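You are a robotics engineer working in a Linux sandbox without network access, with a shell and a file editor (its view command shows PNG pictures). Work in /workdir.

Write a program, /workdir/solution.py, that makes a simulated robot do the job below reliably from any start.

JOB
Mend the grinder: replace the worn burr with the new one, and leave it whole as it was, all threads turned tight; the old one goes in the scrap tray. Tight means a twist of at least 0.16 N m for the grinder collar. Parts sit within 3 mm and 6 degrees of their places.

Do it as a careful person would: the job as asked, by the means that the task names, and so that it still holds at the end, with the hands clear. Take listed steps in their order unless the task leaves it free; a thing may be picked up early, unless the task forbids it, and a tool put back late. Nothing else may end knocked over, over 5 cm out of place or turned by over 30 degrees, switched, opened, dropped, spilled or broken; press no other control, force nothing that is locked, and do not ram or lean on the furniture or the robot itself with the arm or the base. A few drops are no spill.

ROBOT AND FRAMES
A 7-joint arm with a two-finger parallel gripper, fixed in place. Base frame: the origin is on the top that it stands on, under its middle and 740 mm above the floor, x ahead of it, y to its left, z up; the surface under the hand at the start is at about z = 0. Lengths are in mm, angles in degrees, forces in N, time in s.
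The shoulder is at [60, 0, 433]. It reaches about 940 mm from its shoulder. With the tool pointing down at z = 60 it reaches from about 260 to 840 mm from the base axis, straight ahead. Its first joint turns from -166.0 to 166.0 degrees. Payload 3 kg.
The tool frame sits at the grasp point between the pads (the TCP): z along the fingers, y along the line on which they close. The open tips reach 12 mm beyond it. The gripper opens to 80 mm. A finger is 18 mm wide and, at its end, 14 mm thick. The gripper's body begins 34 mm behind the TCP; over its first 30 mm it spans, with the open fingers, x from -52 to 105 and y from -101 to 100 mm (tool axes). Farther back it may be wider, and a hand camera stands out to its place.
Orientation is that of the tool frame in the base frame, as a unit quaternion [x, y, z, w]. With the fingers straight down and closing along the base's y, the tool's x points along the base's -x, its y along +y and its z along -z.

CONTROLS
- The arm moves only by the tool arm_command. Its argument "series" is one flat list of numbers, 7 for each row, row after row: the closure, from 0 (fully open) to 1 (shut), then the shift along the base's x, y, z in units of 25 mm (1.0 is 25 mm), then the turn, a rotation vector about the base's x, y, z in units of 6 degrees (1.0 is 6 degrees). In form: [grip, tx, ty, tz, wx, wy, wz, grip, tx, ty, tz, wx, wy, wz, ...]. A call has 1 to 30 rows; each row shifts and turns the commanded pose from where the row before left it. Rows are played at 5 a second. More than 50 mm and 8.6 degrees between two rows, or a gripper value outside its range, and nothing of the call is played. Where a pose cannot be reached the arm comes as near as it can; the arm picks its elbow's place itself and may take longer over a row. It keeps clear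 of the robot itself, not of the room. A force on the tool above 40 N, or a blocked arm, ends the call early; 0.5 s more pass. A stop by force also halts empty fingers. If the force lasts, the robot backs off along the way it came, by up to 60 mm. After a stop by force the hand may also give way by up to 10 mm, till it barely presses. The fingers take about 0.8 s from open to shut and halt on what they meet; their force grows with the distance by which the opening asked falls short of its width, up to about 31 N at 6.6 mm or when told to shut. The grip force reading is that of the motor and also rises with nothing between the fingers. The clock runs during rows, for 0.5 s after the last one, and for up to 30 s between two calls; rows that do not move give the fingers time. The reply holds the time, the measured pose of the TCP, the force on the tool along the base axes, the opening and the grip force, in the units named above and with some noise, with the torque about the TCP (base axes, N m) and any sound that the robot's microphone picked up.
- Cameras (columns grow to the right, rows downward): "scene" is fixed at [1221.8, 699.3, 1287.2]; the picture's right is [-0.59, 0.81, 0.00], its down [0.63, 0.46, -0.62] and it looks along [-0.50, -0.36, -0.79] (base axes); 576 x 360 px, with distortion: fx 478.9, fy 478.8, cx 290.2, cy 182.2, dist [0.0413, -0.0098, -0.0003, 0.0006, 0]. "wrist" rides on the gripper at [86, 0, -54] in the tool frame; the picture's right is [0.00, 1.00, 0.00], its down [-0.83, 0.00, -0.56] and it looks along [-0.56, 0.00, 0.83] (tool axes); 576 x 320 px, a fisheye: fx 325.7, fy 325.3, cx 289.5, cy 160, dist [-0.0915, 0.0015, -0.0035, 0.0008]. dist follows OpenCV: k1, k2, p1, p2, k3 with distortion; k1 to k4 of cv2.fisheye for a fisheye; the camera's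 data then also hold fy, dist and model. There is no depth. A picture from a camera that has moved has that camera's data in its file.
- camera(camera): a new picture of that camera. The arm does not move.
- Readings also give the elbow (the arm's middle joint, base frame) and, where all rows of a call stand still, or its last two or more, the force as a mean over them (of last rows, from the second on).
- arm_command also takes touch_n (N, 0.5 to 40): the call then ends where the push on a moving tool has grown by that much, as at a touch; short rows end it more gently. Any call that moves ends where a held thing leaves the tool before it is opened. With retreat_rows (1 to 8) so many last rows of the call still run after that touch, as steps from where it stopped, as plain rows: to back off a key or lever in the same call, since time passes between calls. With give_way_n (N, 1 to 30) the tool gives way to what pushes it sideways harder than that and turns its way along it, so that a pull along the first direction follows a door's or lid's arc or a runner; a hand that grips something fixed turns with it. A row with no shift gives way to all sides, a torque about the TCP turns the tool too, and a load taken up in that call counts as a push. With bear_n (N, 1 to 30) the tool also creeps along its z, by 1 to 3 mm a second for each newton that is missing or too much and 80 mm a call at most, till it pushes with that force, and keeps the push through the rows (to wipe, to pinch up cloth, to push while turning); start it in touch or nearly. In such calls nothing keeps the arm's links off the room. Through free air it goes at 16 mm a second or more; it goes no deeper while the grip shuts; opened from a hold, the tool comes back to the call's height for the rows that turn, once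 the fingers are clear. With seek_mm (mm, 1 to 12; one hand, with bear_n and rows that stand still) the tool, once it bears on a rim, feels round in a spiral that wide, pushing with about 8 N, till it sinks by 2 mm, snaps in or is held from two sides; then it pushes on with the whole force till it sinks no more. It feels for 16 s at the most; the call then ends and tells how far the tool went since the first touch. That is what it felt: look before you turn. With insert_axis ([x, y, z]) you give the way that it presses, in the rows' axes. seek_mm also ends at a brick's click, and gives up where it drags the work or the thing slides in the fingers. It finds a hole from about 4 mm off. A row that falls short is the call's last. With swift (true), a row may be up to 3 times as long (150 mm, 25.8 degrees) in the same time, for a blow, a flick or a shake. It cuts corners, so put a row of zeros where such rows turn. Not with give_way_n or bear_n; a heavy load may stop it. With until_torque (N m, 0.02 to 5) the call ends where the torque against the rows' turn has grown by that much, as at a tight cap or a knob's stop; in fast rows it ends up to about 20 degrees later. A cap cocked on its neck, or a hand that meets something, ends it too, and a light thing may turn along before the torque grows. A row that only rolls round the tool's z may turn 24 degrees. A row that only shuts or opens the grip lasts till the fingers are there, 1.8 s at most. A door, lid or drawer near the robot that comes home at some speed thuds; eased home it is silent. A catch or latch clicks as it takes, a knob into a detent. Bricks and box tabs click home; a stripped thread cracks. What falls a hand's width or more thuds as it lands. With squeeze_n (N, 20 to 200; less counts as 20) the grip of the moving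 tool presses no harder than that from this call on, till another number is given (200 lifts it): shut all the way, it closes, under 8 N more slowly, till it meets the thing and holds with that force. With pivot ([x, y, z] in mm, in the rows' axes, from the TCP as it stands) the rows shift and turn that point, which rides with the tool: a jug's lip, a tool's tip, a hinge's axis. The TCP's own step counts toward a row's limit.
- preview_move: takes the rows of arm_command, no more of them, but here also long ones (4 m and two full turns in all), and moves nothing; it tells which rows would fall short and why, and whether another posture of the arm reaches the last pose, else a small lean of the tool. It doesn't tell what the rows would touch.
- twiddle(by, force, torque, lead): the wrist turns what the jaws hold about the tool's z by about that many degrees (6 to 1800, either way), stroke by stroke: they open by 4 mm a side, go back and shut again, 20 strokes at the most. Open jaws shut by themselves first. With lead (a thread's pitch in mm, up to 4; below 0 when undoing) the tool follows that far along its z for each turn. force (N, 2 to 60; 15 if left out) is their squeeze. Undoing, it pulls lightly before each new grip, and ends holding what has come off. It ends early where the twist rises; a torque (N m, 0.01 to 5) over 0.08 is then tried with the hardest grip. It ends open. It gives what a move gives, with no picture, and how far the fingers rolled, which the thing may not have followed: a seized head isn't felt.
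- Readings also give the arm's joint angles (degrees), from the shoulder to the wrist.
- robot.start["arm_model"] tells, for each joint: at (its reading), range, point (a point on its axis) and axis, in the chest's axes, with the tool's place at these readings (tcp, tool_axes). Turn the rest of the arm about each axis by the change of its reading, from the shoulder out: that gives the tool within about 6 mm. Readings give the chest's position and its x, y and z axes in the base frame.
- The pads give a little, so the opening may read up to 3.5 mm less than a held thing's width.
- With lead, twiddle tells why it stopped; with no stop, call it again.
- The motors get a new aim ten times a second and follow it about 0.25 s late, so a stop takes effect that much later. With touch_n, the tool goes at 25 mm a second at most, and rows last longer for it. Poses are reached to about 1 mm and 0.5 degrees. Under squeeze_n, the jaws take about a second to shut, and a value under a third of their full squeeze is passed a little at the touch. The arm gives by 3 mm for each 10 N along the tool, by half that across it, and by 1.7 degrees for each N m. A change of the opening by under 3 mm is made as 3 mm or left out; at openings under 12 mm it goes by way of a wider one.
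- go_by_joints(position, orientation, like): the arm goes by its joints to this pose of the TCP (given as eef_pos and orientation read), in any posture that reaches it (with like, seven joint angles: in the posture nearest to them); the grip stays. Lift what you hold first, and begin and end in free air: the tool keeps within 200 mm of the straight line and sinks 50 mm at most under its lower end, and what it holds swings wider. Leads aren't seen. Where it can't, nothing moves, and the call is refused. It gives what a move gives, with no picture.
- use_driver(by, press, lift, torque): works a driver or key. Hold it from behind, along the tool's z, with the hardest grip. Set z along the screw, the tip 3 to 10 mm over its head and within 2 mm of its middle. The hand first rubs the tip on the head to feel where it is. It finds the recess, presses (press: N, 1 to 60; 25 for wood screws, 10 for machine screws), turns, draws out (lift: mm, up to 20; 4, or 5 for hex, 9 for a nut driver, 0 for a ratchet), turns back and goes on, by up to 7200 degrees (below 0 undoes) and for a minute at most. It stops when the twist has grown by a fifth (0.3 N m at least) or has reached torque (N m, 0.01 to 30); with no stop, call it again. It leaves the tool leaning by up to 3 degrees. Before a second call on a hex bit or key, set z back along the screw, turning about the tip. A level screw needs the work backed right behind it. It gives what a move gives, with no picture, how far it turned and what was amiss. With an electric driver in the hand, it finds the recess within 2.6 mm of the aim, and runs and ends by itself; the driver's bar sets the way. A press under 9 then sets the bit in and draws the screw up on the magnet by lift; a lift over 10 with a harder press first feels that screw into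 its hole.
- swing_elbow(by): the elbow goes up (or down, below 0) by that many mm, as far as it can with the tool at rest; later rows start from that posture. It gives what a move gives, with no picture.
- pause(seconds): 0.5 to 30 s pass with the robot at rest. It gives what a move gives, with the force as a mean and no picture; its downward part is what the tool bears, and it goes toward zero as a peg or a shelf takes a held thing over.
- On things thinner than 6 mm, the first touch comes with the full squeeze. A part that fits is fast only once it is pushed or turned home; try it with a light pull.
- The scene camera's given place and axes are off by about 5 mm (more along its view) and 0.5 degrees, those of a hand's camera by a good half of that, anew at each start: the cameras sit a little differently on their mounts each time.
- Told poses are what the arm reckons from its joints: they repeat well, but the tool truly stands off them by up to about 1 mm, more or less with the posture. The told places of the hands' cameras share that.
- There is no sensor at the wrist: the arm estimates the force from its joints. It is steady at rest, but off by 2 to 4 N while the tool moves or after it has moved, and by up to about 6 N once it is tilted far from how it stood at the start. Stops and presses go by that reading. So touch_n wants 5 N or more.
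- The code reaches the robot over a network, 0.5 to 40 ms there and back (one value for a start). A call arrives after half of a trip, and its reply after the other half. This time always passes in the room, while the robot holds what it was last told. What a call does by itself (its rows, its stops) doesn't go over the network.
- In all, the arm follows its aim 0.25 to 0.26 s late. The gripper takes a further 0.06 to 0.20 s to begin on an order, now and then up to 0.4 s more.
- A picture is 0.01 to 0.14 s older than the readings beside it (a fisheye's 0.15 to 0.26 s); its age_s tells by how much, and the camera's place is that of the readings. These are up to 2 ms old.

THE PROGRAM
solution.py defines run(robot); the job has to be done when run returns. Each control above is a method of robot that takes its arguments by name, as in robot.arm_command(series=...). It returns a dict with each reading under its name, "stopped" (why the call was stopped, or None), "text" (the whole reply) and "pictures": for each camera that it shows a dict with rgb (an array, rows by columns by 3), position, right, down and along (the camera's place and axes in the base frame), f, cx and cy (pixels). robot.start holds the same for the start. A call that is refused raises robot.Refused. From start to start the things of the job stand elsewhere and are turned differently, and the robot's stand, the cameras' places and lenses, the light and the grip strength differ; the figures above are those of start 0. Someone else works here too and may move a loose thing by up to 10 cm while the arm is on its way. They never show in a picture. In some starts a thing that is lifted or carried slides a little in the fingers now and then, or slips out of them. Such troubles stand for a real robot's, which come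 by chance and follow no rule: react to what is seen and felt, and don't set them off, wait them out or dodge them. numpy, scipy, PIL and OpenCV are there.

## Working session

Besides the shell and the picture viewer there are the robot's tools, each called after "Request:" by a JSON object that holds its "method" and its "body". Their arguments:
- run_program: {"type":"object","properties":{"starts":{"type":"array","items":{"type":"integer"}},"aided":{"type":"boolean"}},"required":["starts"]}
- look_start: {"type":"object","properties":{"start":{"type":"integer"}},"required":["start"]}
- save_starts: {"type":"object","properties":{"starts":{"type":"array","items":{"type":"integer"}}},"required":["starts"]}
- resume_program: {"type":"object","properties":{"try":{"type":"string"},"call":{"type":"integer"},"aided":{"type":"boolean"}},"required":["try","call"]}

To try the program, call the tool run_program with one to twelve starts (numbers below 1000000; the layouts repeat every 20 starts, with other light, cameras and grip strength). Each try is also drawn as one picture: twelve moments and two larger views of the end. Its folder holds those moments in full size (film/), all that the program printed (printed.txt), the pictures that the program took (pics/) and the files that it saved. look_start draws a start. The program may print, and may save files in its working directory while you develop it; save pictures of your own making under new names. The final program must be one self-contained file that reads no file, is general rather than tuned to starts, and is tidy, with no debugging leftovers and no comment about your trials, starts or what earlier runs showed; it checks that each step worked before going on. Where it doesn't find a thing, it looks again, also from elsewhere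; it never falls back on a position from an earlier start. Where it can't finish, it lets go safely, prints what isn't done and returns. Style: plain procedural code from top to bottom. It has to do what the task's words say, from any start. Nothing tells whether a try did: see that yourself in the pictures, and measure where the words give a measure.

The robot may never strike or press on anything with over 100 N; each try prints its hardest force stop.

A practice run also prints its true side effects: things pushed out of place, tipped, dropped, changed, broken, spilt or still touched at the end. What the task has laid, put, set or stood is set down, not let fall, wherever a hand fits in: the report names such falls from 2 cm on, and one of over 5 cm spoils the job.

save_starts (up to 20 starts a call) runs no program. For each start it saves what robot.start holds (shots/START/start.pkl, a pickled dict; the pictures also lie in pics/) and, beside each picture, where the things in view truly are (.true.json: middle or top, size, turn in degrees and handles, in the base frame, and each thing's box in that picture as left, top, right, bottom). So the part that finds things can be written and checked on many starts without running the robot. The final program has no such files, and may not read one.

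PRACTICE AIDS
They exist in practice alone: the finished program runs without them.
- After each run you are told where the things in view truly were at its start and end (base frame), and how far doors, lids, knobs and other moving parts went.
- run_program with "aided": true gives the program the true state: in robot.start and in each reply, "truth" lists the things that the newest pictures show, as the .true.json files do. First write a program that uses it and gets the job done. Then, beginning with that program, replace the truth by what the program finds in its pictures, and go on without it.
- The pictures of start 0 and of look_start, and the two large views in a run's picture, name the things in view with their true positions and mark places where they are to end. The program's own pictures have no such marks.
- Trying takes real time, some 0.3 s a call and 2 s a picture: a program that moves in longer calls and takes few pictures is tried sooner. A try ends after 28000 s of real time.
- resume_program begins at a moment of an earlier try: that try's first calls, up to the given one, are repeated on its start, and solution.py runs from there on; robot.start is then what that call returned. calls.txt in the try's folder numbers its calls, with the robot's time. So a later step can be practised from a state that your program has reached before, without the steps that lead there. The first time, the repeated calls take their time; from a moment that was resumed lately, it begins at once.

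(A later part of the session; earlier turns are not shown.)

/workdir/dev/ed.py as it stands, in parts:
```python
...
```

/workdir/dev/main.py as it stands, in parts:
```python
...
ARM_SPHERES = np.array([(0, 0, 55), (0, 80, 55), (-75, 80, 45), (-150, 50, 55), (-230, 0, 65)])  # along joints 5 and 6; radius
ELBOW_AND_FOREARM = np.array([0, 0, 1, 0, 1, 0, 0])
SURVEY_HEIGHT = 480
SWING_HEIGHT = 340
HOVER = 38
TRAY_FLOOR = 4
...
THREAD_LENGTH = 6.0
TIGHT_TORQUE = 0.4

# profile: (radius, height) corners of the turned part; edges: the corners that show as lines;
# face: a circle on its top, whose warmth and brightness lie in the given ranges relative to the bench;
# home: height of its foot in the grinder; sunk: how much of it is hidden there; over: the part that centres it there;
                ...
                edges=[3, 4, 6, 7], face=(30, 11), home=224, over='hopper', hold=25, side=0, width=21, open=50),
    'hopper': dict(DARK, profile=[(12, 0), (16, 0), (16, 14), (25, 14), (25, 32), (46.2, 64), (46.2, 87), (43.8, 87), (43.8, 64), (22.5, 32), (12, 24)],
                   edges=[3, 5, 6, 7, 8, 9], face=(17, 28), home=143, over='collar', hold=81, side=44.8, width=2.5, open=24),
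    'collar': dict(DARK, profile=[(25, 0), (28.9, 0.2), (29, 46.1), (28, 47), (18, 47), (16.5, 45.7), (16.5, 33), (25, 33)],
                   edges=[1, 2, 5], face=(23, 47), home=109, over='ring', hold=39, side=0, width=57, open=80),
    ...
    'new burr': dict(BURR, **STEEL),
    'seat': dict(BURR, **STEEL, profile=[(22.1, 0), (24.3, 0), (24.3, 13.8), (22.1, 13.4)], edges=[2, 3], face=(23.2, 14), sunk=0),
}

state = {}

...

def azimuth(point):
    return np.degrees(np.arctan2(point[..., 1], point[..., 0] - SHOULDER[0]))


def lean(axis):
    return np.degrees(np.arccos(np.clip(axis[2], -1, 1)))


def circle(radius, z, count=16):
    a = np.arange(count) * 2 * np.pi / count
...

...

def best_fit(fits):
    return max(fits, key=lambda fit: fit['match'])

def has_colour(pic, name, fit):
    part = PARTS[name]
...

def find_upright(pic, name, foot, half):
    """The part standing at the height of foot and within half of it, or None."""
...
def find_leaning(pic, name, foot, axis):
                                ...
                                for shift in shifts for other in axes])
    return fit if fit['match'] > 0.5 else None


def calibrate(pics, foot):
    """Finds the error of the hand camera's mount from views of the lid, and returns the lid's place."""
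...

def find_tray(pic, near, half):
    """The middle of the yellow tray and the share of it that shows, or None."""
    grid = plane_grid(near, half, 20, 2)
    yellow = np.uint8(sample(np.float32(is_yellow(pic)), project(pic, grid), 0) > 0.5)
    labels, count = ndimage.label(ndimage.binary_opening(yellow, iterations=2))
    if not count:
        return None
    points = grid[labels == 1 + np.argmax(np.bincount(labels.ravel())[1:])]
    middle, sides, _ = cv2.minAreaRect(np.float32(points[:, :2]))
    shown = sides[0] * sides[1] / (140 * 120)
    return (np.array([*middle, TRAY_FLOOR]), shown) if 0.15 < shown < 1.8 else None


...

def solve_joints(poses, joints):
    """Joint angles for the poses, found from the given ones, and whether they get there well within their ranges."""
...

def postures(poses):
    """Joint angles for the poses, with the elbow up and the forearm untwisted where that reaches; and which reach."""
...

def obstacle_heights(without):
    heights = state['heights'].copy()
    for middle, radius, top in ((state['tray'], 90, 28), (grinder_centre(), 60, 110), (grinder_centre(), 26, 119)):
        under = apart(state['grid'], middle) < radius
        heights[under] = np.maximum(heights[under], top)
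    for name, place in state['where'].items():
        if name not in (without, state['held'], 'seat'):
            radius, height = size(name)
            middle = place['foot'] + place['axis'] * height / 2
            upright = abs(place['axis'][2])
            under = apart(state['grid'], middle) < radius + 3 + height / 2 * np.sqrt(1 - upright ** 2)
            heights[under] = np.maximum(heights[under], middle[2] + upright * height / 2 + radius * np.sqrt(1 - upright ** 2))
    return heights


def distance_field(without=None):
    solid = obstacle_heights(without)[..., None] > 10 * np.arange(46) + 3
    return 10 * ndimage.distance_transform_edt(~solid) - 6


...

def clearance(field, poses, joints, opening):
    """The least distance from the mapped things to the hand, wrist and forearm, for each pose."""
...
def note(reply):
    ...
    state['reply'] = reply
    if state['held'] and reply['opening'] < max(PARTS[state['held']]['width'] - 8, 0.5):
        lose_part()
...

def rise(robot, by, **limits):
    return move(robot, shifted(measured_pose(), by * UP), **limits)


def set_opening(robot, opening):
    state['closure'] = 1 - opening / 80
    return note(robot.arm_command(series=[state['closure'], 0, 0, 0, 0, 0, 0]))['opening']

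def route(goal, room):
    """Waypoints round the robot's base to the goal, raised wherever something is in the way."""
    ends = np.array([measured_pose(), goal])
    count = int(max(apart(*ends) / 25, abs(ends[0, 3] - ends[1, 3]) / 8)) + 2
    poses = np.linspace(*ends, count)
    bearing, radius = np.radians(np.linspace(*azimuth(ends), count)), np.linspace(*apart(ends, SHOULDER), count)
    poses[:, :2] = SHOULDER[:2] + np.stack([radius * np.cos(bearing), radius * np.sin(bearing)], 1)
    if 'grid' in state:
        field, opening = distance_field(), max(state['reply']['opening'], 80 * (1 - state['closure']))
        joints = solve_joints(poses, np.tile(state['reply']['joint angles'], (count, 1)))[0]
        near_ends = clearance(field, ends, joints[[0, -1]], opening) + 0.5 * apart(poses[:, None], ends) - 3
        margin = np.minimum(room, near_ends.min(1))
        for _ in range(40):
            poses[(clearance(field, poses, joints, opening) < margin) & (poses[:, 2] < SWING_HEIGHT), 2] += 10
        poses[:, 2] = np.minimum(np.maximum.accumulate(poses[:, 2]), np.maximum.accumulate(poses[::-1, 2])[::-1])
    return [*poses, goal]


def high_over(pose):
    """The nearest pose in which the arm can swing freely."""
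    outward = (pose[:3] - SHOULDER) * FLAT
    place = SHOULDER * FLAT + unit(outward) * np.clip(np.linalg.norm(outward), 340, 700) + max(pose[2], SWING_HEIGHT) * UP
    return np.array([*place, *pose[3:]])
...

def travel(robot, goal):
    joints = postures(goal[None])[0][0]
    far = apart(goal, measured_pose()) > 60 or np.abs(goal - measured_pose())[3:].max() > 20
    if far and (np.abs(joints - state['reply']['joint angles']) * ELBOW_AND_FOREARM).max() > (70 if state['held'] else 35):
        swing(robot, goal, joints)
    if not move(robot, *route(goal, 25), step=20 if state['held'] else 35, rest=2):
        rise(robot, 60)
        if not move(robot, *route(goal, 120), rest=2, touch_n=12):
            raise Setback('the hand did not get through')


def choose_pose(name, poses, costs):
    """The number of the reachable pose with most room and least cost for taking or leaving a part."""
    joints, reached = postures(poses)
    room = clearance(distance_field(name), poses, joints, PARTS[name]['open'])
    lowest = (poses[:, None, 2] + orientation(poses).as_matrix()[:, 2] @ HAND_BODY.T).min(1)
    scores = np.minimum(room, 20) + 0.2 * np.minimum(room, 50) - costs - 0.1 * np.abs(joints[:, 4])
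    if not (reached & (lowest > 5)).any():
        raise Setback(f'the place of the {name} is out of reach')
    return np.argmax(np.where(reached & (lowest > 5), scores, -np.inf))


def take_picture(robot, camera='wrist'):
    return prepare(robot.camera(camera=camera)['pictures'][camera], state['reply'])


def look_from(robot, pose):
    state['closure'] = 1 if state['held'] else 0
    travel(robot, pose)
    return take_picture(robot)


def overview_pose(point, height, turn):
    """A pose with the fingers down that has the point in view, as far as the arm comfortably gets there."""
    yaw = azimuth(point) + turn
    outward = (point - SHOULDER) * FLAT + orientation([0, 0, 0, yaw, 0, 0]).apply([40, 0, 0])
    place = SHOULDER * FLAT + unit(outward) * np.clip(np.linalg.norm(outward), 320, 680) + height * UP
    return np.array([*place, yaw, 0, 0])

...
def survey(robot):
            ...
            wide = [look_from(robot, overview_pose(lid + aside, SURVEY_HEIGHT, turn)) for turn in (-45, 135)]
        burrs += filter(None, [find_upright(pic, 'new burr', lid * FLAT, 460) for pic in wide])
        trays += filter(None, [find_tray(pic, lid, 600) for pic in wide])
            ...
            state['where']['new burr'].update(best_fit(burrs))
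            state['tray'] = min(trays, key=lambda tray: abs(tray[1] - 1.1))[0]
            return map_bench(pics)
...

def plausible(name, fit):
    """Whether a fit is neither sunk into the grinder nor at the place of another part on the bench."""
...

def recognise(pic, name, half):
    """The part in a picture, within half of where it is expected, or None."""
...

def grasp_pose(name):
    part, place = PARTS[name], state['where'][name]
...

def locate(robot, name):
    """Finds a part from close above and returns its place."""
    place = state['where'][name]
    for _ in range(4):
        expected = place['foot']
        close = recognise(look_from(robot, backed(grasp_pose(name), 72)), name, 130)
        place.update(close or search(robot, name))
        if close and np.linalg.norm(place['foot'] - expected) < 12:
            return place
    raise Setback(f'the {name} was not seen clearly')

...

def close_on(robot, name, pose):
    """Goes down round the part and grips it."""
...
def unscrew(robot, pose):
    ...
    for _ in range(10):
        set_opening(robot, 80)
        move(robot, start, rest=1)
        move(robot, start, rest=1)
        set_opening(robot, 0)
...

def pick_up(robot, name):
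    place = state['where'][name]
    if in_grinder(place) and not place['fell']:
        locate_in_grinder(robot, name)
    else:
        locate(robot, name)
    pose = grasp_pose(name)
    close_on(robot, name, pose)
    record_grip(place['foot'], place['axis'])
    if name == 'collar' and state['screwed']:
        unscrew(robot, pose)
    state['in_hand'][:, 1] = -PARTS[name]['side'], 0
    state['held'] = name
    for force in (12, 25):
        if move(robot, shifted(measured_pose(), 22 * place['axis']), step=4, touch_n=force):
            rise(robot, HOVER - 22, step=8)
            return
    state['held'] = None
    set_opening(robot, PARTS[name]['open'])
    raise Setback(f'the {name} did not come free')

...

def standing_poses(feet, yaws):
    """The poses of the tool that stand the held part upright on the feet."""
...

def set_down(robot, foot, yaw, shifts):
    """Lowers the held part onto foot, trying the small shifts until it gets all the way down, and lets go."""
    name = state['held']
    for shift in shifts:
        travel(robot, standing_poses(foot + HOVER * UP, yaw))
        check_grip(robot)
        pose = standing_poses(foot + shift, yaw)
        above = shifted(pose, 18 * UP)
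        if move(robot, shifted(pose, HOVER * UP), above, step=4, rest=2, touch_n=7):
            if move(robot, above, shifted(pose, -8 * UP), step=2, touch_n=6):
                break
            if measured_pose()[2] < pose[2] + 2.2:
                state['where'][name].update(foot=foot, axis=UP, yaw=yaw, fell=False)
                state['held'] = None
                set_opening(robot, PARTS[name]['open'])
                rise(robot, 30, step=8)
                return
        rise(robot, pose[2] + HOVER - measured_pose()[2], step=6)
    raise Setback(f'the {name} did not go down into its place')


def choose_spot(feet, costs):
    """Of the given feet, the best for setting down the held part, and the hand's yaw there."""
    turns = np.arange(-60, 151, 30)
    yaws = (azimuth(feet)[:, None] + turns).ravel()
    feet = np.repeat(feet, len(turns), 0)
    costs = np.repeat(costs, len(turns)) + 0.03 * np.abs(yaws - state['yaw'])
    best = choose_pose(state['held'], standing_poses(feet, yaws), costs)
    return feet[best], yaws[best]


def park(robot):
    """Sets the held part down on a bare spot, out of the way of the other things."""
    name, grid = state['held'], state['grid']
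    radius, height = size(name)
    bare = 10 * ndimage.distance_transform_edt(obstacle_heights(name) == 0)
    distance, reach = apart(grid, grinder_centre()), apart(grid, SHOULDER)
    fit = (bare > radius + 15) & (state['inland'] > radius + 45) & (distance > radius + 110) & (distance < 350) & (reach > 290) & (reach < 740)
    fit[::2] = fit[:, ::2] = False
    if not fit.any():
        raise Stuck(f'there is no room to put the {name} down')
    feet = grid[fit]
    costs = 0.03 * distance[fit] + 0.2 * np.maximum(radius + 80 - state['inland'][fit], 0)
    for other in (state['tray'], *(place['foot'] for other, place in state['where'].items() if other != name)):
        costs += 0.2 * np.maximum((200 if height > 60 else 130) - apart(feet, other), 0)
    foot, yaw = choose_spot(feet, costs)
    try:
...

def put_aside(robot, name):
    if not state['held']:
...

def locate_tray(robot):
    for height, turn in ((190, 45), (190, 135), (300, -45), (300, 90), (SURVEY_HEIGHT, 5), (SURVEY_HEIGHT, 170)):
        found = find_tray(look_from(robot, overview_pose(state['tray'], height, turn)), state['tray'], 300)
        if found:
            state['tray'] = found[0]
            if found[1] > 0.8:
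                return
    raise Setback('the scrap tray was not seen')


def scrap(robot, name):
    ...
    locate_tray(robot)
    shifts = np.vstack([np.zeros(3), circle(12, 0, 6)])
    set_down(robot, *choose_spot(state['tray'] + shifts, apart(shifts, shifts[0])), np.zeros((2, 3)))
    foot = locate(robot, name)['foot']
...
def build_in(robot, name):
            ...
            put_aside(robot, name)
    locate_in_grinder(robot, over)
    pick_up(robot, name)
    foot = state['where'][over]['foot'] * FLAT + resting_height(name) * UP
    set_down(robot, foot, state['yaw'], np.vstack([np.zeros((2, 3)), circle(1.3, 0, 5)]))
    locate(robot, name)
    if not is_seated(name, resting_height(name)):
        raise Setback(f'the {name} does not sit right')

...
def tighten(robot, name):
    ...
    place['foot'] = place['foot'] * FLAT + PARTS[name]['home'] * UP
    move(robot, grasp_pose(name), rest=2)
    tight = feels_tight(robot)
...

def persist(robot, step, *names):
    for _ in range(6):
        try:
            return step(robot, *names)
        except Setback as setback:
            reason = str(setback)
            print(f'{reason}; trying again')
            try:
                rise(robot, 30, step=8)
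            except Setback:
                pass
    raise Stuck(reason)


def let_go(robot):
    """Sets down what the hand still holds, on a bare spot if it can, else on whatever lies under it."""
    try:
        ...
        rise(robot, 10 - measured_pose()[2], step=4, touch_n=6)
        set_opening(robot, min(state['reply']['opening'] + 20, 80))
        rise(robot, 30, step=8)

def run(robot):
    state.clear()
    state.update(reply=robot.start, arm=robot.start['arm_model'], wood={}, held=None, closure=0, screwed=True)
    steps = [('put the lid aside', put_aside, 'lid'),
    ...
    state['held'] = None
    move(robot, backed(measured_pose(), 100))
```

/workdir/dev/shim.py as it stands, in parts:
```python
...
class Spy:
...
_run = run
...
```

View /workdir/pics/m1.png

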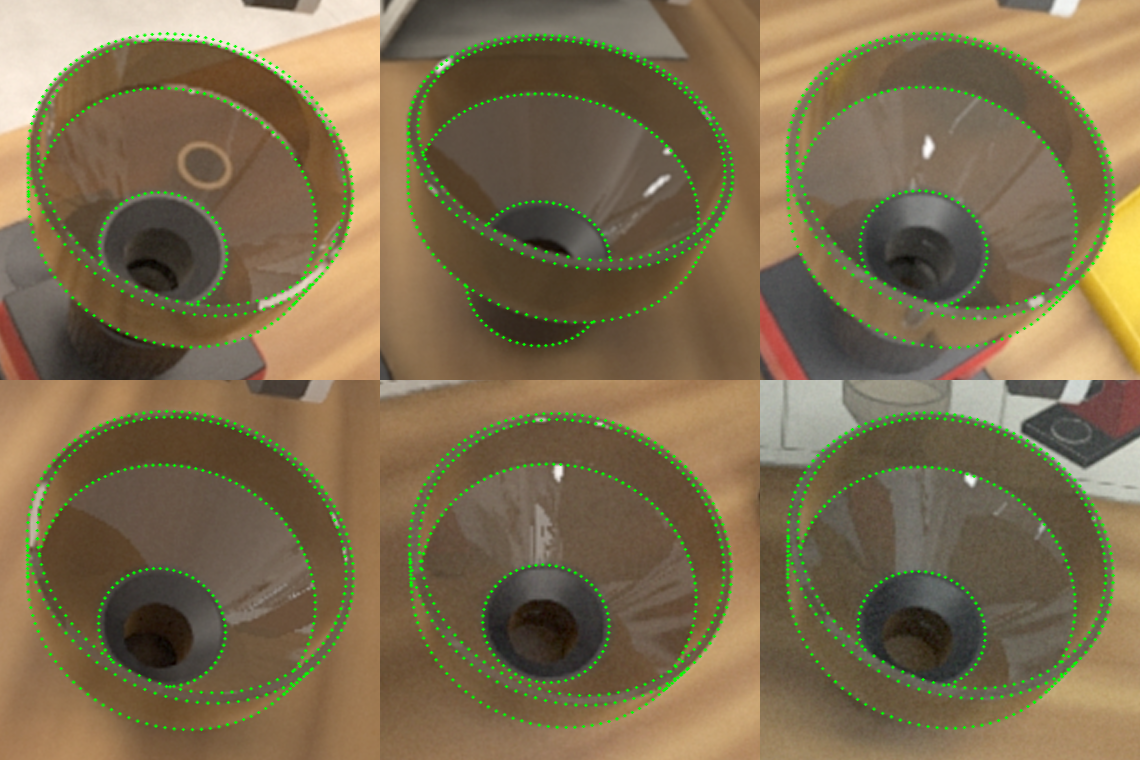

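```bash
cd /workdir/dev; cp main.py main_v22.py; cat > e30.py <<'E'
from ed import Ed
e=Ed()
e.rep("SWING_HEIGHT = 340\n","ROUTE_HEIGHT = 340\n")
e.rep("TIGHT_TORQUE = 0.4\n","TIGHT_TORQUE = 0.4\nLYING_TILT = 67.5  # a hopper that has tipped over rests on its neck and its bowl\nLYING_FOOT = 16\n")
e.rep("""    'hopper': dict(DARK, profile=[(12, 0), (16, 0), (16, 14), (25, 14), (25, 32), (46.2, 64), (46.2, 87), (43.8, 87), (43.8, 64), (22.5, 32), (12, 24)],
                   edges=[3, 5, 6, 7, 8, 9], face=(17, 28), home=143, over='collar', hold=81, side=44.8, width=2.5, open=24),
""","""    'hopper': dict(profile=[(12, -0.6), (15.9, -0.6), (15.9, 12), (25.2, 12), (25, 31.8), (46.2, 64), (46.2, 87), (43.7, 87),
                            (43.7, 64.3), (22.5, 32.2), (12, 24)],
                   edges=[1, 3, 4, 5, 6, 7, 8, 9], face=(17, 28), warmth=(-9, 0.3), brightness=(-9, -0.5),
                   home=143, sunk=13, over='collar', hold=81, side=44.8, width=2.5, open=24),
""")
e.rep("""face=(23.2, 14), sunk=0),
}
""","""face=(23.2, 14), sunk=0),
}
SPIGOT_GRIP = dict(hold=2, side=0, width=31.5, open=58)
""")
e.rep('''def circle(radius''','''def heading(direction):
    return np.degrees(np.arctan2(direction[..., 1], direction[..., 0]))


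def lying_axis(degrees):
    return Rotation.from_euler('yz', [LYING_TILT, degrees], degrees=True).apply(UP)


def circle(radius''')
e.fn('azimuth','''def azimuth(point):
    return heading(point[..., :3] - SHOULDER)


def outward(point):
    return unit((point[..., :3] - SHOULDER) * FLAT)''')
e.fn('best_fit','''def best_fit(fits, least=0):
    """The fit that matches best, or None if none matches that well."""
    return max((fit for fit in fits if fit and fit['match'] >= least), key=lambda fit: fit['match'], default=None)''')
e.fn('find_upright','''def likely_places(pic, name, foot, half):
    """The places at the height of foot and within half of it where the circles and colour of an upright part show best."""
    step = 0.5 if half <= 30 else 1.0 if half <= 200 else 2.0
    scores = circle_scores(pic, name, foot, half, step)
    peaks = (scores == ndimage.maximum_filter(scores, 7)) & (scores > 0.3)
    places = plane_grid(foot, half, foot[2], step)[peaks][np.argsort(-scores[peaks])]
    return [place for place in places[:60] if has_colour(pic, name, place)][:4]


def find_upright(pic, name, foot, half):
    """The part standing at the height of foot and within half of it, or None."""
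    return best_fit([fit_part(pic, name, place) for place in likely_places(pic, name, foot, half)], 0.55)''')
e.fn('has_colour','''def has_colour(pic, name, foot):
    part = PARTS[name]
    red, yellow, bright = np.median(np.nan_to_num(sample(pic['tint'], project(pic, foot + circle(*part['face'], 32)))), 0)
    return part['warmth'][0] < red + yellow < part['warmth'][1] and part['brightness'][0] < bright < part['brightness'][1]''')
e.rep("""    return fit if fit['match'] > 0.5 else None


def calibrate""",'''    return best_fit([fit], 0.5)


def find_lying(pic, near, half):
    """The hopper on its side, found by its black neck, or None."""
    grid = plane_grid(near, half, 26, 3)
    neck, around = (share(pic, is_dark(pic), grid[..., None, :] + points) for points in (circle(9, 0, 8), circle(40, 0)))
    score = ndimage.gaussian_filter(neck * (1 - around), 2)
    peaks = (score == ndimage.maximum_filter(score, 9)) & (score > 0.3)
    fits = [fit_part(pic, 'hopper', place * FLAT + LYING_FOOT * UP - 18 * axis * FLAT, axis, (5, 5, 0, 0, 0, 8), (10, 6, 4, 3, 2))
            for place in grid[peaks][np.argsort(-score[peaks])][:3] for axis in map(lying_axis, range(0, 360, 15))]
    return best_fit(fits, 0.58)


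def calibrate''')
e.fn('find_tray','''def find_tray(pic, near, half):
    """The yellow tray's middle, points along its walls and the share of it that shows, or None."""
    grid = plane_grid(near, half, 20, 2)
    yellow = np.uint8(sample(np.float32(is_yellow(pic)), project(pic, grid), 0) > 0.5)
    labels, count = ndimage.label(ndimage.binary_opening(yellow, iterations=2))
    if not count:
        return None
    points = grid[labels == 1 + np.argmax(np.bincount(labels.ravel())[1:])]
    box = cv2.minAreaRect(np.float32(points[:, :2]))
    corners, shown = cv2.boxPoints(box), np.prod(box[1]) / (140 * 120)
    walls = np.linspace(corners, np.roll(corners, 1, 0), 20).reshape(-1, 2)
    return dict(middle=np.array([*box[0], TRAY_FLOOR]), walls=walls, shown=shown) if 0.15 < shown < 1.8 else None''')
e.fn('solve_joints','''def solve_joints(poses):
    """Joint angles for the poses, with the elbow up and the arm little twisted; and whether the arm gets there."""
    joints = [0, 35, 0, 125, 0, 35, 0] + azimuth(poses)[:, None] * [1, 0, 0, 0, 0, 0, 1] - poses[:, 3:4] * np.eye(7)[6]
    wanted = orientation(poses)
    for pull in np.geomspace(1e-1, 1e-5, 16):
        points, axes = arm_chain(joints)
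        turn = wanted * Rotation.from_matrix(axes[:, 7:])
        miss = np.hstack([(poses[:, :3] - points[:, 7]) / 5, turn.as_rotvec(degrees=True)])
        slopes = np.concatenate([np.cross(axes[:, :7], points[:, 7:] - points[:, :7]) * np.pi / 900, axes[:, :7]], 2)
        normal = slopes @ slopes.transpose(0, 2, 1) + pull * np.diag(TWISTS + 0.1)
        step = np.linalg.solve(normal, slopes @ miss[..., None] - (pull * TWISTS * joints)[..., None])[..., 0]
        joints = joints + step / np.maximum(np.abs(step).max(1, keepdims=True) / 20, 1)
    low, high = np.transpose(state['arm']['range'])
    return joints, (np.abs(miss).max(1) < 0.5) & ((joints > low + 3) & (joints < high - 3)).all(1)''')
e.fn('postures','''def within_reach(poses):
    """The poses, moved away from the robot or towards it as far as the elbow needs; and their joint angles."""
    poses = poses.copy()
    for _ in range(20):
        joints = solve_joints(poses)[0]
        push = 10.0 * (joints[:, 3] > 171) - 20.0 * (joints[:, 3] < 32)
        if not push.any():
            break
        poses[:, :3] += push[:, None] * outward(poses)
    return poses, joints


def wrist_bend(joints):
    """How far the wrist is bent in the arm's plane. Near zero, any sideways move would twist the forearm right round."""
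    return joints[..., 5] * np.cos(np.radians(joints[..., 4]))''')
e.rep("ELBOW_AND_FOREARM = np.array([0, 0, 1, 0, 1, 0, 0])","TWISTS = np.array([0, 0, 1, 0, 1, 0, 0])  # the joints that take the arm out of its plane")
e.fn('obstacle_heights','''def obstacle_heights(without):
    grid, heights = state['grid'], state['heights'].copy()
    columns, rows = np.clip(np.round((state['tray']['walls'] - grid[0, 0, :2]) / 10).astype(int), 0, len(grid) - 1).T
    heights[rows, columns] = np.maximum(heights[rows, columns], 28)
    for radius, top in ((60, GRINDER_TOP), (26, 119)):
        under = apart(grid, grinder_centre()) < radius
        heights[under] = np.maximum(heights[under], top)
    for name, place in state['where'].items():
        if name not in (without, state['held'], 'seat'):
            radius, height = size(name)
            middle = place['foot'] + place['axis'] * height / 2
            upright, sideways = abs(place['axis'][2]), np.linalg.norm(place['axis'][:2])
            under = apart(grid, middle) < radius + 3 + height / 4 * sideways
            heights[under] = np.maximum(heights[under], middle[2] + upright * height / 2 + radius * sideways)
    return heights''')
e.fn('distance_field','''def distance_field(without=None):
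    """Distances to the mapped things, below zero inside them."""
    solid = obstacle_heights(without)[..., None] > 10 * np.arange(46) + 3
    return np.where(solid, 4 - 10 * ndimage.distance_transform_edt(solid), 10 * ndimage.distance_transform_edt(~solid) - 6)''')
e.fn('clearance','''def clearances(field, poses, joints, opening):
    """For each pose, the distances from the mapped things to the spheres of the hand, wrist and forearm."""
    spheres = hand_spheres(opening)
    hand = spheres[:, :3] @ orientation(poses).as_matrix().transpose(0, 2, 1)
    points, axes = arm_chain(joints)
    arm = points[:, 5, None] - points[:, 7, None] + ARM_SPHERES[:, :2] @ axes[:, 4:6]
    leeway = [arm @ Rotation.from_rotvec(turn * axes[:, 6], degrees=True).as_matrix() for turn in (-15, 15)]
    cells = (poses[:, None, :3] + np.hstack([hand, *leeway]) - state['grid'][0, 0])[..., [1, 0, 2]] / 10
    distances = ndimage.map_coordinates(field, np.moveaxis(cells, -1, 0), order=1, mode='nearest')
    return distances - np.r_[spheres[:, 3], ARM_SPHERES[:, 2], ARM_SPHERES[:, 2]]''')
e.rep("reply['opening'] < max(PARTS[state['held']]['width'] - 8, 0.5)","reply['opening'] < max(state['grip']['width'] - 8, 0.5)")
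e.fn('move','''def move(robot, *waypoints, step=25, turn=8, rest=0, **limits):
    """Moves the tool straight through the waypoints; tells whether it got there without a stop."""
    rows = rows_through(waypoints + waypoints[-1:] * rest, step, turn)
    for first in range(0, len(rows), 30):
        reply = note(robot.arm_command(series=rows[first:first + 30].ravel().tolist(), **limits))
        if reply['stopped'] or 'out of reach' in reply['text']:
            return False
    return True''')
e.fn('rise','''def rise(robot, by, **limits):
    return move(robot, shifted(measured_pose(), by * UP), **limits)


def back_off(robot, by):
    return move(robot, within_reach(backed(measured_pose(), by)[None])[0][0], step=8)''')
e.fn('route','''def route(goal, room):
    """Waypoints round the robot's base to over the goal, raised wherever something is in the way or the wrist is too straight."""
    ends = np.array([measured_pose(), goal])
    count = int(max(apart(*ends) / 25, np.abs(ends[0] - ends[1])[3:].max() / 8)) + 2
    poses = np.linspace(*ends, count)
    bearing, radius = np.radians(np.linspace(*azimuth(ends), count)), np.linspace(*apart(ends, SHOULDER), count)
    poses[:, :2] = SHOULDER[:2] + np.stack([radius * np.cos(bearing), radius * np.sin(bearing)], 1)
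    sideways = np.ptp(azimuth(ends)) > 3 or np.ptp(orientation(ends).apply(UP), axis=0).max() > 0.06
    poses, joints = within_reach(poses)
    if 'grid' in state:
        field, opening = distance_field(), max(state['reply']['opening'], 80 * (1 - state['closure']))
        near_ends = clearances(field, ends, joints[[0, -1]], opening).min(1) + 0.5 * apart(poses[:, None], ends) - 3
        margin = np.minimum(room, near_ends.min(1))
        for _ in range(40):
            low = (clearances(field, poses, joints, opening).min(1) < margin) | sideways & (wrist_bend(joints) < 15)
            low &= poses[:, 2] < ROUTE_HEIGHT
            if not low.any():
                break
            heights = poses[:, 2] + 12 * low
            poses[:, 2] = np.minimum(np.maximum.accumulate(heights), np.maximum.accumulate(heights[::-1])[::-1])
            poses, joints = within_reach(poses)
    return poses''')
e.fn('high_over','')
e.fn('swing','''def straighten(robot):
    """Brings the elbow back into the arm's plane, out of which it drifts on the way round the base. The tool stays."""
    pose, drifted = measured_pose(), np.array(state['reply']['joint angles'])
    straight = solve_joints(pose[None])[0][0]
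    steps = int(np.abs((straight - drifted) * TWISTS).max() + 14) // 20
    if wrist_bend(straight) > 12 and wrist_bend(drifted) > 0:
        for like in np.linspace(drifted, straight, steps + 1)[1:]:
            try:
                note(robot.go_by_joints(position=pose[:3].tolist(), orientation=orientation(pose).as_quat().tolist(), like=like.tolist()))
            except robot.Refused:
                return''')
e.fn('travel','''def travel(robot, goal):
    """Takes the tool to the goal over all that is in the way; after a stop, once more, higher and by feel."""
    for room, limits in ((25, dict(step=20 if state['held'] else 25)), (120, dict(touch_n=12))):
        waypoints = route(goal, room)
        for leg in np.array_split(waypoints, 1 + np.ptp(azimuth(waypoints)) // 35):
            if not move(robot, *leg, **limits):
                break
            straighten(robot)
        else:
            if move(robot, goal, rest=1, **limits):
                return
        back_off(robot, 50)
    raise Setback('the hand did not get through')''')
e.fn('choose_pose','''def choose_pose(name, poses, costs):
    """The number of the best pose for taking or leaving a part: in reach, with room, untwisted and unlike those that failed."""
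    joints, reached = solve_joints(poses)
    lowest = (poses[:, None, 2] + orientation(poses).as_matrix()[:, 2] @ HAND_BODY.T).min(1)
    usable = reached & solve_joints(poses + HOVER * np.eye(6)[2])[1] & (lowest > 5)
    if not usable.any():
        raise Setback(f'the place of the {name} is out of reach')
    room = clearances(distance_field(name), poses, joints, PARTS[name]['open'])
    for wanted, weight in ((15, 1.5), (50, 0.2)):
        costs = costs + weight * np.linalg.norm(np.maximum(wanted - room, 0), 4, axis=1)
    costs += np.abs(joints[:, 4]) * np.where(joints[:, 5] > 20, 0.1, 1.5)
    for failed in state['failed']:
        turn = np.degrees((orientation(poses) * orientation(failed).inv()).magnitude())
        costs += 30 * np.exp(-(apart(poses, failed) / 70) ** 2 - (turn / 30) ** 2)
    best = np.argmin(np.where(usable, costs, np.inf))
    state['chosen'] = poses[best]
    return best''')
e.rep("""    travel(robot, pose)
    return take_picture(robot)""","""    travel(robot, within_reach(pose[None])[0][0])
    return take_picture(robot)""")
e.fn('overview_pose','''def overview_pose(point, height, turn):
    """A pose with the fingers down that has the point in view, as far as the arm comfortably gets there."""
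    yaw = azimuth(point) + turn
    over = point + orientation([0, 0, 0, yaw, 0, 0]).apply([40, 0, 0])
    place = SHOULDER * FLAT + outward(over) * np.clip(apart(over, SHOULDER), 330, 680) + height * UP
    return np.array([*place, yaw, 0, 0])''')
e.rep("""        burrs += filter(None, [find_upright(pic, 'new burr', lid * FLAT, 460) for pic in wide])""","""        burrs += filter(None, [find_upright(pic, 'new burr', lid * FLAT, 460) for pic in wide])""")
e.rep("key=lambda tray: abs(tray[1] - 1.1))[0]","key=lambda tray: abs(tray['shown'] - 1.1))")
e.fn('plausible','''def is_lying(place):
    return lean(place['axis']) > 45


def plausible(name, fit):
    """Whether a fit is borne by the grinder, the tray or the bench, and is not at the place of another part."""
    foot = fit['foot']
    if apart(foot, grinder_centre()) < 25:
        return foot[2] > PARTS[name]['home'] - 4
    if foot[2] > 40:
        return apart(foot, grinder_centre()) < 100
    if foot[2] == TRAY_FLOOR and apart(foot, state['tray']['middle']) > 80:
        return False
    return foot[2] > -3 and all(apart(foot, place['foot']) > 25 for other, place in state['where'].items()
                                if other != name and not in_grinder(place))''')
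e.fn('recognise','''def find_in_grinder(pic, name, half):
    """The part at its height in the grinder, unless it clearly sits higher up; or None."""
    place = state['where'][name]
    fit = best_fit([find_upright(pic, name, place['foot'] * FLAT + z * UP, half) for z in {PARTS[name]['home'], resting_height(name)}])
    free = find_leaning(pic, name, (fit or place)['foot'], (fit or place)['axis'])
    if free and (not fit or free['foot'][2] > fit['foot'][2] + 1.8 and free['match'] > fit['match'] + 0.04):
        return free
    return fit


def sightings(pic, name, half):
    """Lists of fits of a part, for one way in which it may rest after the other, the likeliest first."""
    place = state['where'][name]
    spot = place['foot'] * FLAT
    if in_grinder(place):
        for span in (20, half):
            yield [find_in_grinder(pic, name, span)]
    if name != 'seat':
        for span in (20, half):
            yield [find_upright(pic, name, spot + z * UP, span) for z in (0, TRAY_FLOOR)]
        if lean(place['axis']) > 3:
            yield [best_fit([find_leaning(pic, name, place['foot'], place['axis'])], 0.58)]
        if name == 'hopper':
            yield [find_lying(pic, spot, half)]
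        yield [find_upright(pic, name, spot + GRINDER_TOP * UP, half)]
        yield [best_fit([find_leaning(pic, name, foot, UP)], 0.7) for foot in likely_places(pic, name, spot + 6 * UP, half)[:2]]


def recognise(pic, name, half):
    """The part in a picture, within half of where it is expected, or None."""
    for fits in sightings(pic, name, half):
        fit = best_fit([fit for fit in fits if fit and plausible(name, fit)])
        if fit:
            return fit
    return None''')
e.fn('grasp_pose','''def grasp_choices(name):
    """The ways to take a part: the hand's yaw and pitch, the grip, and what speaks against each."""
    part, place = PARTS[name], state['where'][name]
    if in_grinder(place):
        return [(state['yaw'], 0, part, 0)]
    bearing = azimuth(place['foot'])
    if is_lying(place):
        mouth, foot = ((heading(place['axis']) + turn - bearing + 135) % 360 + bearing - 135 for turn in (0, 180))
        choices = [(yaw, pitch, dict(part, side=side * part['side']), 0)
                   for yaw, pitch in ((mouth, 38), (mouth, 50), (foot, -38)) for side in (1, -1)]
        return choices + [(mouth, -25, SPIGOT_GRIP, 25), (foot, 32, SPIGOT_GRIP, 25)]
    return [(yaw, pitch, dict(part, hold=part['hold'] + 0.11 * abs(pitch)), 0.03 * abs(yaw - place['yaw']) + (pitch and 14 + 0.5 * abs(pitch)))
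            for yaw in (place['yaw'], *bearing + np.arange(-105, 196, 15)) for pitch in (0, 12, -12, 24, -24, 36, -36)]


def choose_grasp(name):
    """The best pose and grip for taking a part."""
    place, choices, poses = state['where'][name], grasp_choices(name), []
    for yaw, pitch, grip, _ in choices:
        turn = turn_between(UP, UP if is_lying(place) else place['axis']) * orientation([0, 0, 0, yaw, pitch, 0])
        point = place['foot'] + place['axis'] * grip['hold'] + turn.apply([0, grip['side'], -5 * (grip is SPIGOT_GRIP)])
        poses.append(make_pose(point, turn, yaw))
    best = choose_pose(name, np.array(poses), np.array([choice[3] for choice in choices]))
    return poses[best], choices[best][2]''')
e.fn('locate','''def locate(robot, name):
    """Finds a part from close above and returns its place."""
    place = state['where'][name]
    for _ in range(4):
        expected = place['foot']
        pic = look_from(robot, backed(choose_grasp(name)[0], 72))
        place.update(recognise(pic, name, 130) or search(robot, name))
        if np.linalg.norm(place['foot'] - expected) < 12:
            return place
    raise Setback(f'the {name} was not seen clearly')''')
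e.fn('close_on','''def close_on(robot, name, pose, grip):
    """Goes down round the part and grips it."""
    state['closure'], state['grip'] = 1 - grip['open'] / 80, grip
    travel(robot, backed(pose, 32))
    if not move(robot, backed(pose, 32), pose, step=4, touch_n=7) and np.linalg.norm(measured_pose()[:3] - pose[:3]) > 3:
        raise Setback(f'the fingers met something beside the {name}')
    if not max(grip['width'] - 4, 0.5) < set_opening(robot, 0) < grip['width'] + 4:
        set_opening(robot, grip['open'])
        raise Setback(f'the fingers did not close on the {name}')''')
e.fn('pick_up','''def pick_up(robot, name):
    place = state['where'][name]
    if in_grinder(place) and not place['fell']:
        locate_in_grinder(robot, name)
    else:
        locate(robot, name)
    pose, grip = choose_grasp(name)
    close_on(robot, name, pose, grip)
    record_grip(place['foot'], place['axis'])
    if name == 'collar' and state['screwed']:
        unscrew(robot, pose)
    state['in_hand'][:, 1] = -grip['side'], 0
    state['held'] = name
    for force in (12, 25):
        if rise(robot, 22, step=4, touch_n=force):
            rise(robot, HOVER - 22, step=8)
            return
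    state['held'] = None
    set_opening(robot, grip['open'])
    raise Setback(f'the {name} did not come free')''')
e.fn('standing_poses','''def resting_poses(feet, yaws):
    """The poses of the tool that stand the held part on the feet, or lay it there if it is the hopper held by its spigot."""
    foot, axis = state['in_hand']
    carried = DOWN.apply(axis)
    wanted = lying_axis(heading(carried)) if state['grip'] is SPIGOT_GRIP else UP
    poses = make_pose(np.zeros(3), turn_between(carried, wanted) * DOWN, 0) + np.array(yaws)[..., None] * np.eye(6)[3]
    poses[..., :3] = feet - orientation(poses).apply(foot)
    return poses''')
e.fn('set_down','''def set_down(robot, foot, yaw, shifts):
    """Lowers the held part onto foot, trying the small shifts until it gets all the way down, and lets go."""
    name = state['held']
    for shift in shifts:
        travel(robot, resting_poses(foot + HOVER * UP, yaw))
        check_grip(robot)
        pose = resting_poses(foot + shift, yaw)
        above = shifted(pose, 18 * UP)
        if move(robot, shifted(pose, HOVER * UP), above, step=4, rest=2, touch_n=7):
            if move(robot, above, shifted(pose, -8 * UP), step=2, touch_n=6):
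                break
            if measured_pose()[2] < pose[2] + 2.2:
                state['where'][name].update(foot=foot, axis=held_place()[1] if state['grip'] is SPIGOT_GRIP else UP, yaw=yaw, fell=False)
                state['held'] = None
                set_opening(robot, state['grip']['open'])
                back_off(robot, 30)
                return
        rise(robot, pose[2] + HOVER - measured_pose()[2], step=6)
    raise Setback(f'the {name} did not go down into its place')''')
e.fn('choose_spot','''def choose_spot(feet, costs):
    """Of the given feet, the best for setting down the held part, and the hand's yaw there.

    A lying hopper is best laid with its mouth away from the robot, where the hand can reach into it.
    """
    turns = np.arange(-90, 181, 30)
    yaws = (azimuth(feet)[:, None] + turns).ravel()
    feet = np.repeat(feet, len(turns), 0)
    poses = resting_poses(feet, yaws)
    away = (orientation(poses).apply(state['in_hand'][1]) * outward(feet)).sum(1)
    best = choose_pose(state['held'], poses, np.repeat(costs, len(turns)) + 0.03 * np.abs(yaws - state['yaw']) - 40 * away)
    return feet[best], yaws[best]''')
e.fn('park','''def park(robot):
    """Sets the held part down on a bare spot, out of the way of the other things."""
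    name, grid, tray = state['held'], state['grid'], state['tray']['middle']
    radius, height = size(name)
    bare = 10 * ndimage.distance_transform_edt((obstacle_heights(name) == 0) & (apart(grid, tray) > 70))
    distance, reach = apart(grid, grinder_centre()), apart(grid, SHOULDER)
    fit = (bare > radius + 15) & (state['inland'] > radius + 45) & (distance > radius + 110) & (distance < 350) & (reach > 330) & (reach < 740)
    fit[::2] = fit[:, ::2] = False
    if not fit.any():
        raise Stuck(f'there is no room to put the {name} down')
    feet = grid[fit] + LYING_FOOT * UP * (state['grip'] is SPIGOT_GRIP)
    costs = 0.03 * distance[fit] + 0.2 * np.maximum(radius + 80 - state['inland'][fit], 0) + 0.1 * np.maximum(420 - reach[fit], 0)
    for other in (tray, *(place['foot'] for other, place in state['where'].items() if other != name)):
        costs += 0.2 * np.maximum((200 if height > 60 else 130) - apart(feet, other), 0)
    set_down(robot, *choose_spot(feet, costs), np.zeros((2, 3)))''')
e.fn('put_aside','''def stands_on_bench(place):
    return abs(place['foot'][2]) < 3 and lean(place['axis']) < 6


def put_aside(robot, name):
    place = state['where'][name]
    if not state['held']:
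        if place['fell'] and stands_on_bench(locate(robot, name)):
            return
        pick_up(robot, name)
    park(robot)
    if not stands_on_bench(locate(robot, name)):
        raise Setback(f'the {name} does not stand on the bench')''')
e.fn('locate_tray','''def locate_tray(robot):
    """Finds the tray from above and returns its middle."""
    for height, turn in ((190, 45), (190, 135), (300, -45), (300, 90), (SURVEY_HEIGHT, 5), (SURVEY_HEIGHT, 170)):
        near = state['tray']['middle']
        found = find_tray(look_from(robot, overview_pose(near, height, turn)), near, 300)
        if found:
            state['tray'] = found
            if found['shown'] > 0.8:
                return found['middle']
    raise Setback('the scrap tray was not seen')''')
e.rep("""    locate_tray(robot)
    shifts = np.vstack([np.zeros(3), circle(12, 0, 6)])
    set_down(robot, *choose_spot(state['tray'] + shifts, apart(shifts, shifts[0])), np.zeros((2, 3)))""","""    shifts = np.vstack([np.zeros(3), circle(12, 0, 6)])
    set_down(robot, *choose_spot(locate_tray(robot) + shifts, apart(shifts, shifts[0])), np.zeros((2, 3)))""")
e.rep("""    locate_in_grinder(robot, over)
    pick_up(robot, name)
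""","""    locate_in_grinder(robot, over)
    pick_up(robot, name)
    for _ in range(2):
        if lean(-state['in_hand'][1]) > 6:
            park(robot)
            pick_up(robot, name)
""")
e.rep("""    pose = grasp_pose(name)
    close_on(robot, name, shifted(pose, -2 * UP))""","""    close_on(robot, name, shifted(choose_grasp(name)[0], -2 * UP), PARTS[name])""")
e.rep("move(robot, grasp_pose(name), rest=2)","move(robot, choose_grasp(name)[0], rest=2)")
e.rep("""    set_opening(robot, 80)
    rise(robot, 30, step=8)
    locate_in""","""    set_opening(robot, 80)
    back_off(robot, 30)
    locate_in""")
e.fn('persist','''def persist(robot, step, *names):
    """Repeats a step after each setback, avoiding the poses that have led to one."""
    state.update(failed=[], chosen=None)
    for _ in range(8):
        try:
            return step(robot, *names)
        except Setback as setback:
            reason = str(setback)
            print(f'{reason}; trying again')
            if state['chosen'] is not None:
                state['failed'].append(state['chosen'])
            try:
                back_off(robot, 30)
            except Setback:
                pass
    raise Stuck(reason)''')
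e.rep("""        set_opening(robot, min(state['reply']['opening'] + 20, 80))
        rise(robot, 30, step=8)""","""        set_opening(robot, state['grip']['open'])""")
e.rep("    move(robot, backed(measured_pose(), 100))","    back_off(robot, 100)")
e.rep("held=None, closure=0","held=None, grip=None, closure=0")
e.save()
s=open('shim.py').read()
s=s.replace("lambda r, robot, name, pose: log","lambda r, robot, name, pose, grip: log")
s=s.replace("wrap('swing', lambda r, robot, goal, joints: log(T(), 'swing', np.round(joints), np.round(state['reply']['joint angles'])))\n","")
s=s.replace("state['tray'], 'burr'","state['tray']['middle'], 'burr'").replace("log(T(), 'tray', r)","log(T(), 'tray', r and (r['middle'], r['shown']))")
s=s.replace("            r = getattr(self.robot, key)(**kw)\n","""            before = state['reply']['joint angles']
            try: r = getattr(self.robot, key)(**kw)
            except self.Refused as e:
                log('   ', T(), key, 'REFUSED', e); raise
            if key == 'go_by_joints' and max(abs(before[2]), abs(before[4]), abs(r['joint angles'][2])) > 22: log('   ', T(), 'straighten', np.round(before), np.round(r['joint angles']))
""")
s=s.replace("'F', state['reply']['contact_force'], 'yaw %.0f' % w[-1][3])","'F', state['reply']['contact_force'], w[-1], np.round(state['reply']['joint angles']))")
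open('shim.py','w').write(s)
E
python3 e30.py && python3 -m pyflakes main.py; grep -n "SWING\|grasp_pose\|standing_poses\|postures(\|clearance(" main.py
```

```text
python3.13: No module named pyflakes
```

```bash
cd /workdir/dev; cat > t26.py <<'E'
from off import *
def ld(r):
    P=load(r); m=state['tray']
    if not isinstance(m,dict):
        c=np.array([[-70,-60],[70,-60],[70,60],[-70,60.]])+m[:2]; state['tray']=dict(middle=m,walls=np.linspace(c,np.roll(c,1,0),20).reshape(-1,2))
    state.update(failed=[],grip=None); return P
P=ld('022_start0')
for i in range(15,24):
    pic,x=at(P,i); t=time.time()
    f=recognise(pic,'hopper',130 if i==15 else 260 if i<20 else 480); print(i,f and (f['foot'],f['axis'],round(f['match'],2)),'%.1fs'%(time.time()-t))
    if f: keep=f
state['where']['hopper'].update(keep)
for h in range(0,360,30):
    state['where']['hopper']['axis']=lying_axis(h)
    try:
        p,g=choose_grasp('hopper'); j=solve_joints(p[None])[0]
        print(h,p,g['side'],g['width'],np.round(j[0]),clearances(distance_field('hopper'),p[None],j,g['open']).min())
    except Setback as e: print(h,e)
for r in ('022_start10','022_start15','022_start19','022_start18','022_start2','022_start4','022_start16','022_start6'):
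    P=ld(r); pic,x=at(P,27); state['held']=None; t=time.time()
    p,g=choose_grasp('new burr'); j=solve_joints(p[None])[0]
    print(r,'rho %d az %d'%(apart(p,SHOULDER),azimuth(p)),p,np.round(j[0]),'room %.0f'%clearances(distance_field('new burr'),p[None],j,g['open']).min(),'%.1fs'%(time.time()-t)); t=time.time()
    goal=within_reach(backed(p,72)[None])[0][0]; w=route(goal,25)
    print('   ',[(int(apart(q,SHOULDER)),int(q[2])) for q in [measured_pose(),*w[::max(1,len(w)//6)],w[-1],goal]],'%.1fs'%(time.time()-t))
E
python3 t26.py
```

```text
15 None 6.2s
16 None 6.2s
17 None 4.3s
18 (array([484.8,   6.1,  16. ]), array([-0.7, -0.6,  0.4]), np.float64(0.83)) 3.8s
19 (array([483.2,   7.5,  16. ]), array([-0.7, -0.6,  0.4]), np.float64(0.79)) 3.8s
20 None 6.0s
21 None 9.2s
22 (array([485.1,   7.2,  16. ]), array([-0.7, -0.6,  0.4]), np.float64(0.79)) 4.1s
23 (array([483.4,   5.9,  16. ]), array([-0.7, -0.6,  0.4]), np.float64(0.82)) 4.0s
0 [558.3  50.7  47.  180.  -38.    0. ] -44.8 2.5 [   3.   52.    2.   99.    2.   67. -177.] -59.25948452026998
30 [525.8  82.2  47.   30.   50.   -0. ] 44.8 2.5 [ 20.  56.  -6.  95.  -7.  78. -11.] -23.111506950463937
60 [483.3   5.7  21.3  60.  -25.    0. ] 0 31.5 [-45.  53.  29. 144.  -9. -15. -78.] -2.5533329871625767
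90 [483.4   5.7  21.3  90.  -25.    0. ] 0 31.5 [ -45.   50.   31.  139.    0.    5. -112.] 0.2960332828018292
120 [483.6   5.7  21.3 120.  -25.    0. ] 0 31.5 [ -30.   45.   22.  133.    8.   22. -140.] -22.902623015292086
150 [483.6   5.8  21.3 150.  -25.    0. ] 0 31.5 [ -14.   43.   10.  128.    6.   32. -161.] -29.12658780056878
180 [483.7   5.9  21.3 180.  -25.    0. ] 0 31.5 [   0.   43.    0.  126.    0.   36. -180.] -28.941077538983308
210 [483.6   6.1  21.3 210.  -25.    0. ] 0 31.5 [  15.   43.   -9.  127.   -6.   33. -198.] -19.612633433868286
240 [ 484.8  -81.3   47.  -120.    38.     0. ] 44.8 2.5 [-78.  60.  43. 142.  -5.  -0.  77.] 28.032174840944016
270 [438.6 -68.9  47.  -90.   38.    0. ] -44.8 2.5 [-68.  49.  38. 141.   7.  21.  47.] 38.83449606484884
300 [482.  -81.3  47.  120.  -38.    0. ] 44.8 2.5 [ -37.   44.   17.  123.   15.   46. -155.] -12.79070688496715
330 [525.8 -70.3  47.  150.  -38.    0. ] 44.8 2.5 [ -19.   49.    6.  108.    7.   60. -168.] -64.48708379415427
022_start10 rho 220 az -8 [277.9 -33.1  31.1 -23.6  24.    0. ] [-21.  35.   6. 161.   0.   8.   9.] room 2 0.2s
    [(602, 104), (602, 104), (555, 104), (508, 104), (461, 137), (414, 148), (366, 147), (319, 134), (272, 109), (248, 96), (248, 96)] 0.1s
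022_start15 rho 199 az -59 [ 160.3 -172.4   32.5  -59.8   36.     0. ] [-60.  35.   0. 157.   0.  24.   0.] room 7 0.3s
    [(672, 263), (672, 263), (600, 234), (528, 206), (457, 177), (385, 148), (313, 131), (241, 90), (241, 90), (241, 90)] 0.1s
022_start19 rho 307 az 41 [289.3 204.5  28.5  56.7   0.    0. ] [ 42.  39.   0. 159.  -0. -19. -15.] room 30 0.3s
    [(673, 104), (673, 104), (624, 104), (575, 104), (526, 138), (477, 150), (429, 161), (380, 185), (331, 196), (317, 208), (307, 100)] 0.2s
022_start18 rho 265 az 30 [287.5 136.2  28.5  75.9   0.    0. ] [ 31.  41.   0. 165.  -0. -26. -45.] room 12 0.3s
    [(652, 104), (652, 104), (587, 104), (522, 151), (457, 294), (393, 293), (328, 280), (325, 208), (285, 100)] 0.3s
022_start2 rho 260 az -62 [ 181.6 -230.2   28.5   87.8    0.     0. ] [ -62.   41.    0.  165.   -0.  -27. -150.] room 25 0.4s
    [(672, 264), (672, 264), (624, 243), (577, 223), (529, 208), (481, 208), (433, 208), (385, 208), (338, 208), (320, 208), (320, 208), (290, 100)] 0.3s
022_start4 rho 321 az 62 [206.5 285.9  28.5  32.9   0.    0. ] [ 63.  39.  -0. 158.   0. -16.  30.] room -19 0.3s
    [(674, 263), (674, 263), (627, 241), (580, 220), (533, 208), (485, 208), (438, 208), (391, 208), (344, 208), (321, 208), (321, 100)] 0.2s
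022_start16 rho 335 az 48 [282.3 251.4  28.5  63.5   0.    0. ] [ 49.  39.   0. 156.  -0. -14. -15.] room 12 0.3s
    [(675, 264), (675, 264), (626, 240), (578, 217), (529, 193), (481, 170), (432, 147), (384, 123), (335, 100), (335, 100), (335, 100)] 0.1s
022_start6 rho 313 az 43 [287.7 215.9  28.5  73.5   0.    0. ] [ 43.  39.   0. 159.  -0. -18. -30.] room 22 0.4s
    [(672, 264), (672, 264), (624, 242), (576, 220), (528, 198), (480, 176), (433, 155), (385, 133), (337, 111), (313, 100), (313, 100)] 0.1s
```

```bash
cd /workdir/dev; cat > t27.py <<'E'
exec(open('t26.py').read().split("P=ld('022_start0')")[0])
ims=[]
for r in ('022_start4','022_start10','022_start0'):
    P=ld(r); pic,x=at(P,min(27,len(P)-1)); state['held']=None
    m=mapimg(obstacle_heights(None),[(state['where']['new burr']['foot'],21,(0,0,255))])
    ims.append(m)
P=ld('022_start4'); 
ims+= [cv2.resize(at(P,i)[0]['rgb'][::-1,::-1,::-1][:,128:448],(387,387)) for i in (2,3,4)]
sheet(ims,3)
P=ld('022_start0')
for i in (15,16,17,20):
    pic,x=at(P,i); near=state['where']['hopper']['foot']
    grid = plane_grid(near, 260, 26, 3)
    neck, around = (share(pic, is_dark(pic), grid[..., None, :] + points) for points in (circle(9, 0, 8), circle(40, 0)))
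    score = ndimage.gaussian_filter(neck * (1 - around), 2)
    peaks = (score == ndimage.maximum_filter(score, 9)) & (score > 0.3)
    o=np.argsort(-score[peaks]); print(i,near,np.round(grid[peaks][o][:6,:2]).tolist(),np.round(score[peaks][o][:6],2).tolist(), sample(pic['tint'],project(pic,np.array([[473,-4,40.]]))))
E
python3 t27.py
```

```text
15 [506.1  13.6   0. ] [[372.0, 231.0], [660.0, 180.0], [363.0, 273.0], [633.0, -87.0], [369.0, 27.0], [357.0, -15.0]] [0.7200000286102295, 0.7099999785423279, 0.6800000071525574, 0.6800000071525574, 0.6700000166893005, 0.6600000262260437] [[-0.3 -0.6 -2.2]]
16 [506.1  13.6   0. ] [[480.0, 3.0], [360.0, -18.0], [366.0, 27.0], [600.0, -12.0], [300.0, 273.0], [633.0, -78.0]] [0.7099999785423279, 0.699999988079071, 0.6800000071525574, 0.6700000166893005, 0.6600000262260437, 0.6399999856948853] [[-0.6 -0.9 -1. ]]
17 [506.1  13.6   0. ] [[639.0, -51.0], [675.0, 6.0], [708.0, -12.0], [486.0, 204.0], [765.0, 237.0], [645.0, -99.0]] [0.75, 0.7400000095367432, 0.7300000190734863, 0.7200000286102295, 0.699999988079071, 0.6600000262260437] [[-0.5 -0.7 -1.2]]
20 [506.1  13.6   0. ] [[348.0, 33.0], [426.0, 147.0], [465.0, 144.0], [420.0, 204.0], [486.0, 243.0], [432.0, 261.0]] [0.8500000238418579, 0.7200000286102295, 0.6600000262260437, 0.6200000047683716, 0.6000000238418579, 0.5400000214576721] [[nan nan nan]]
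```

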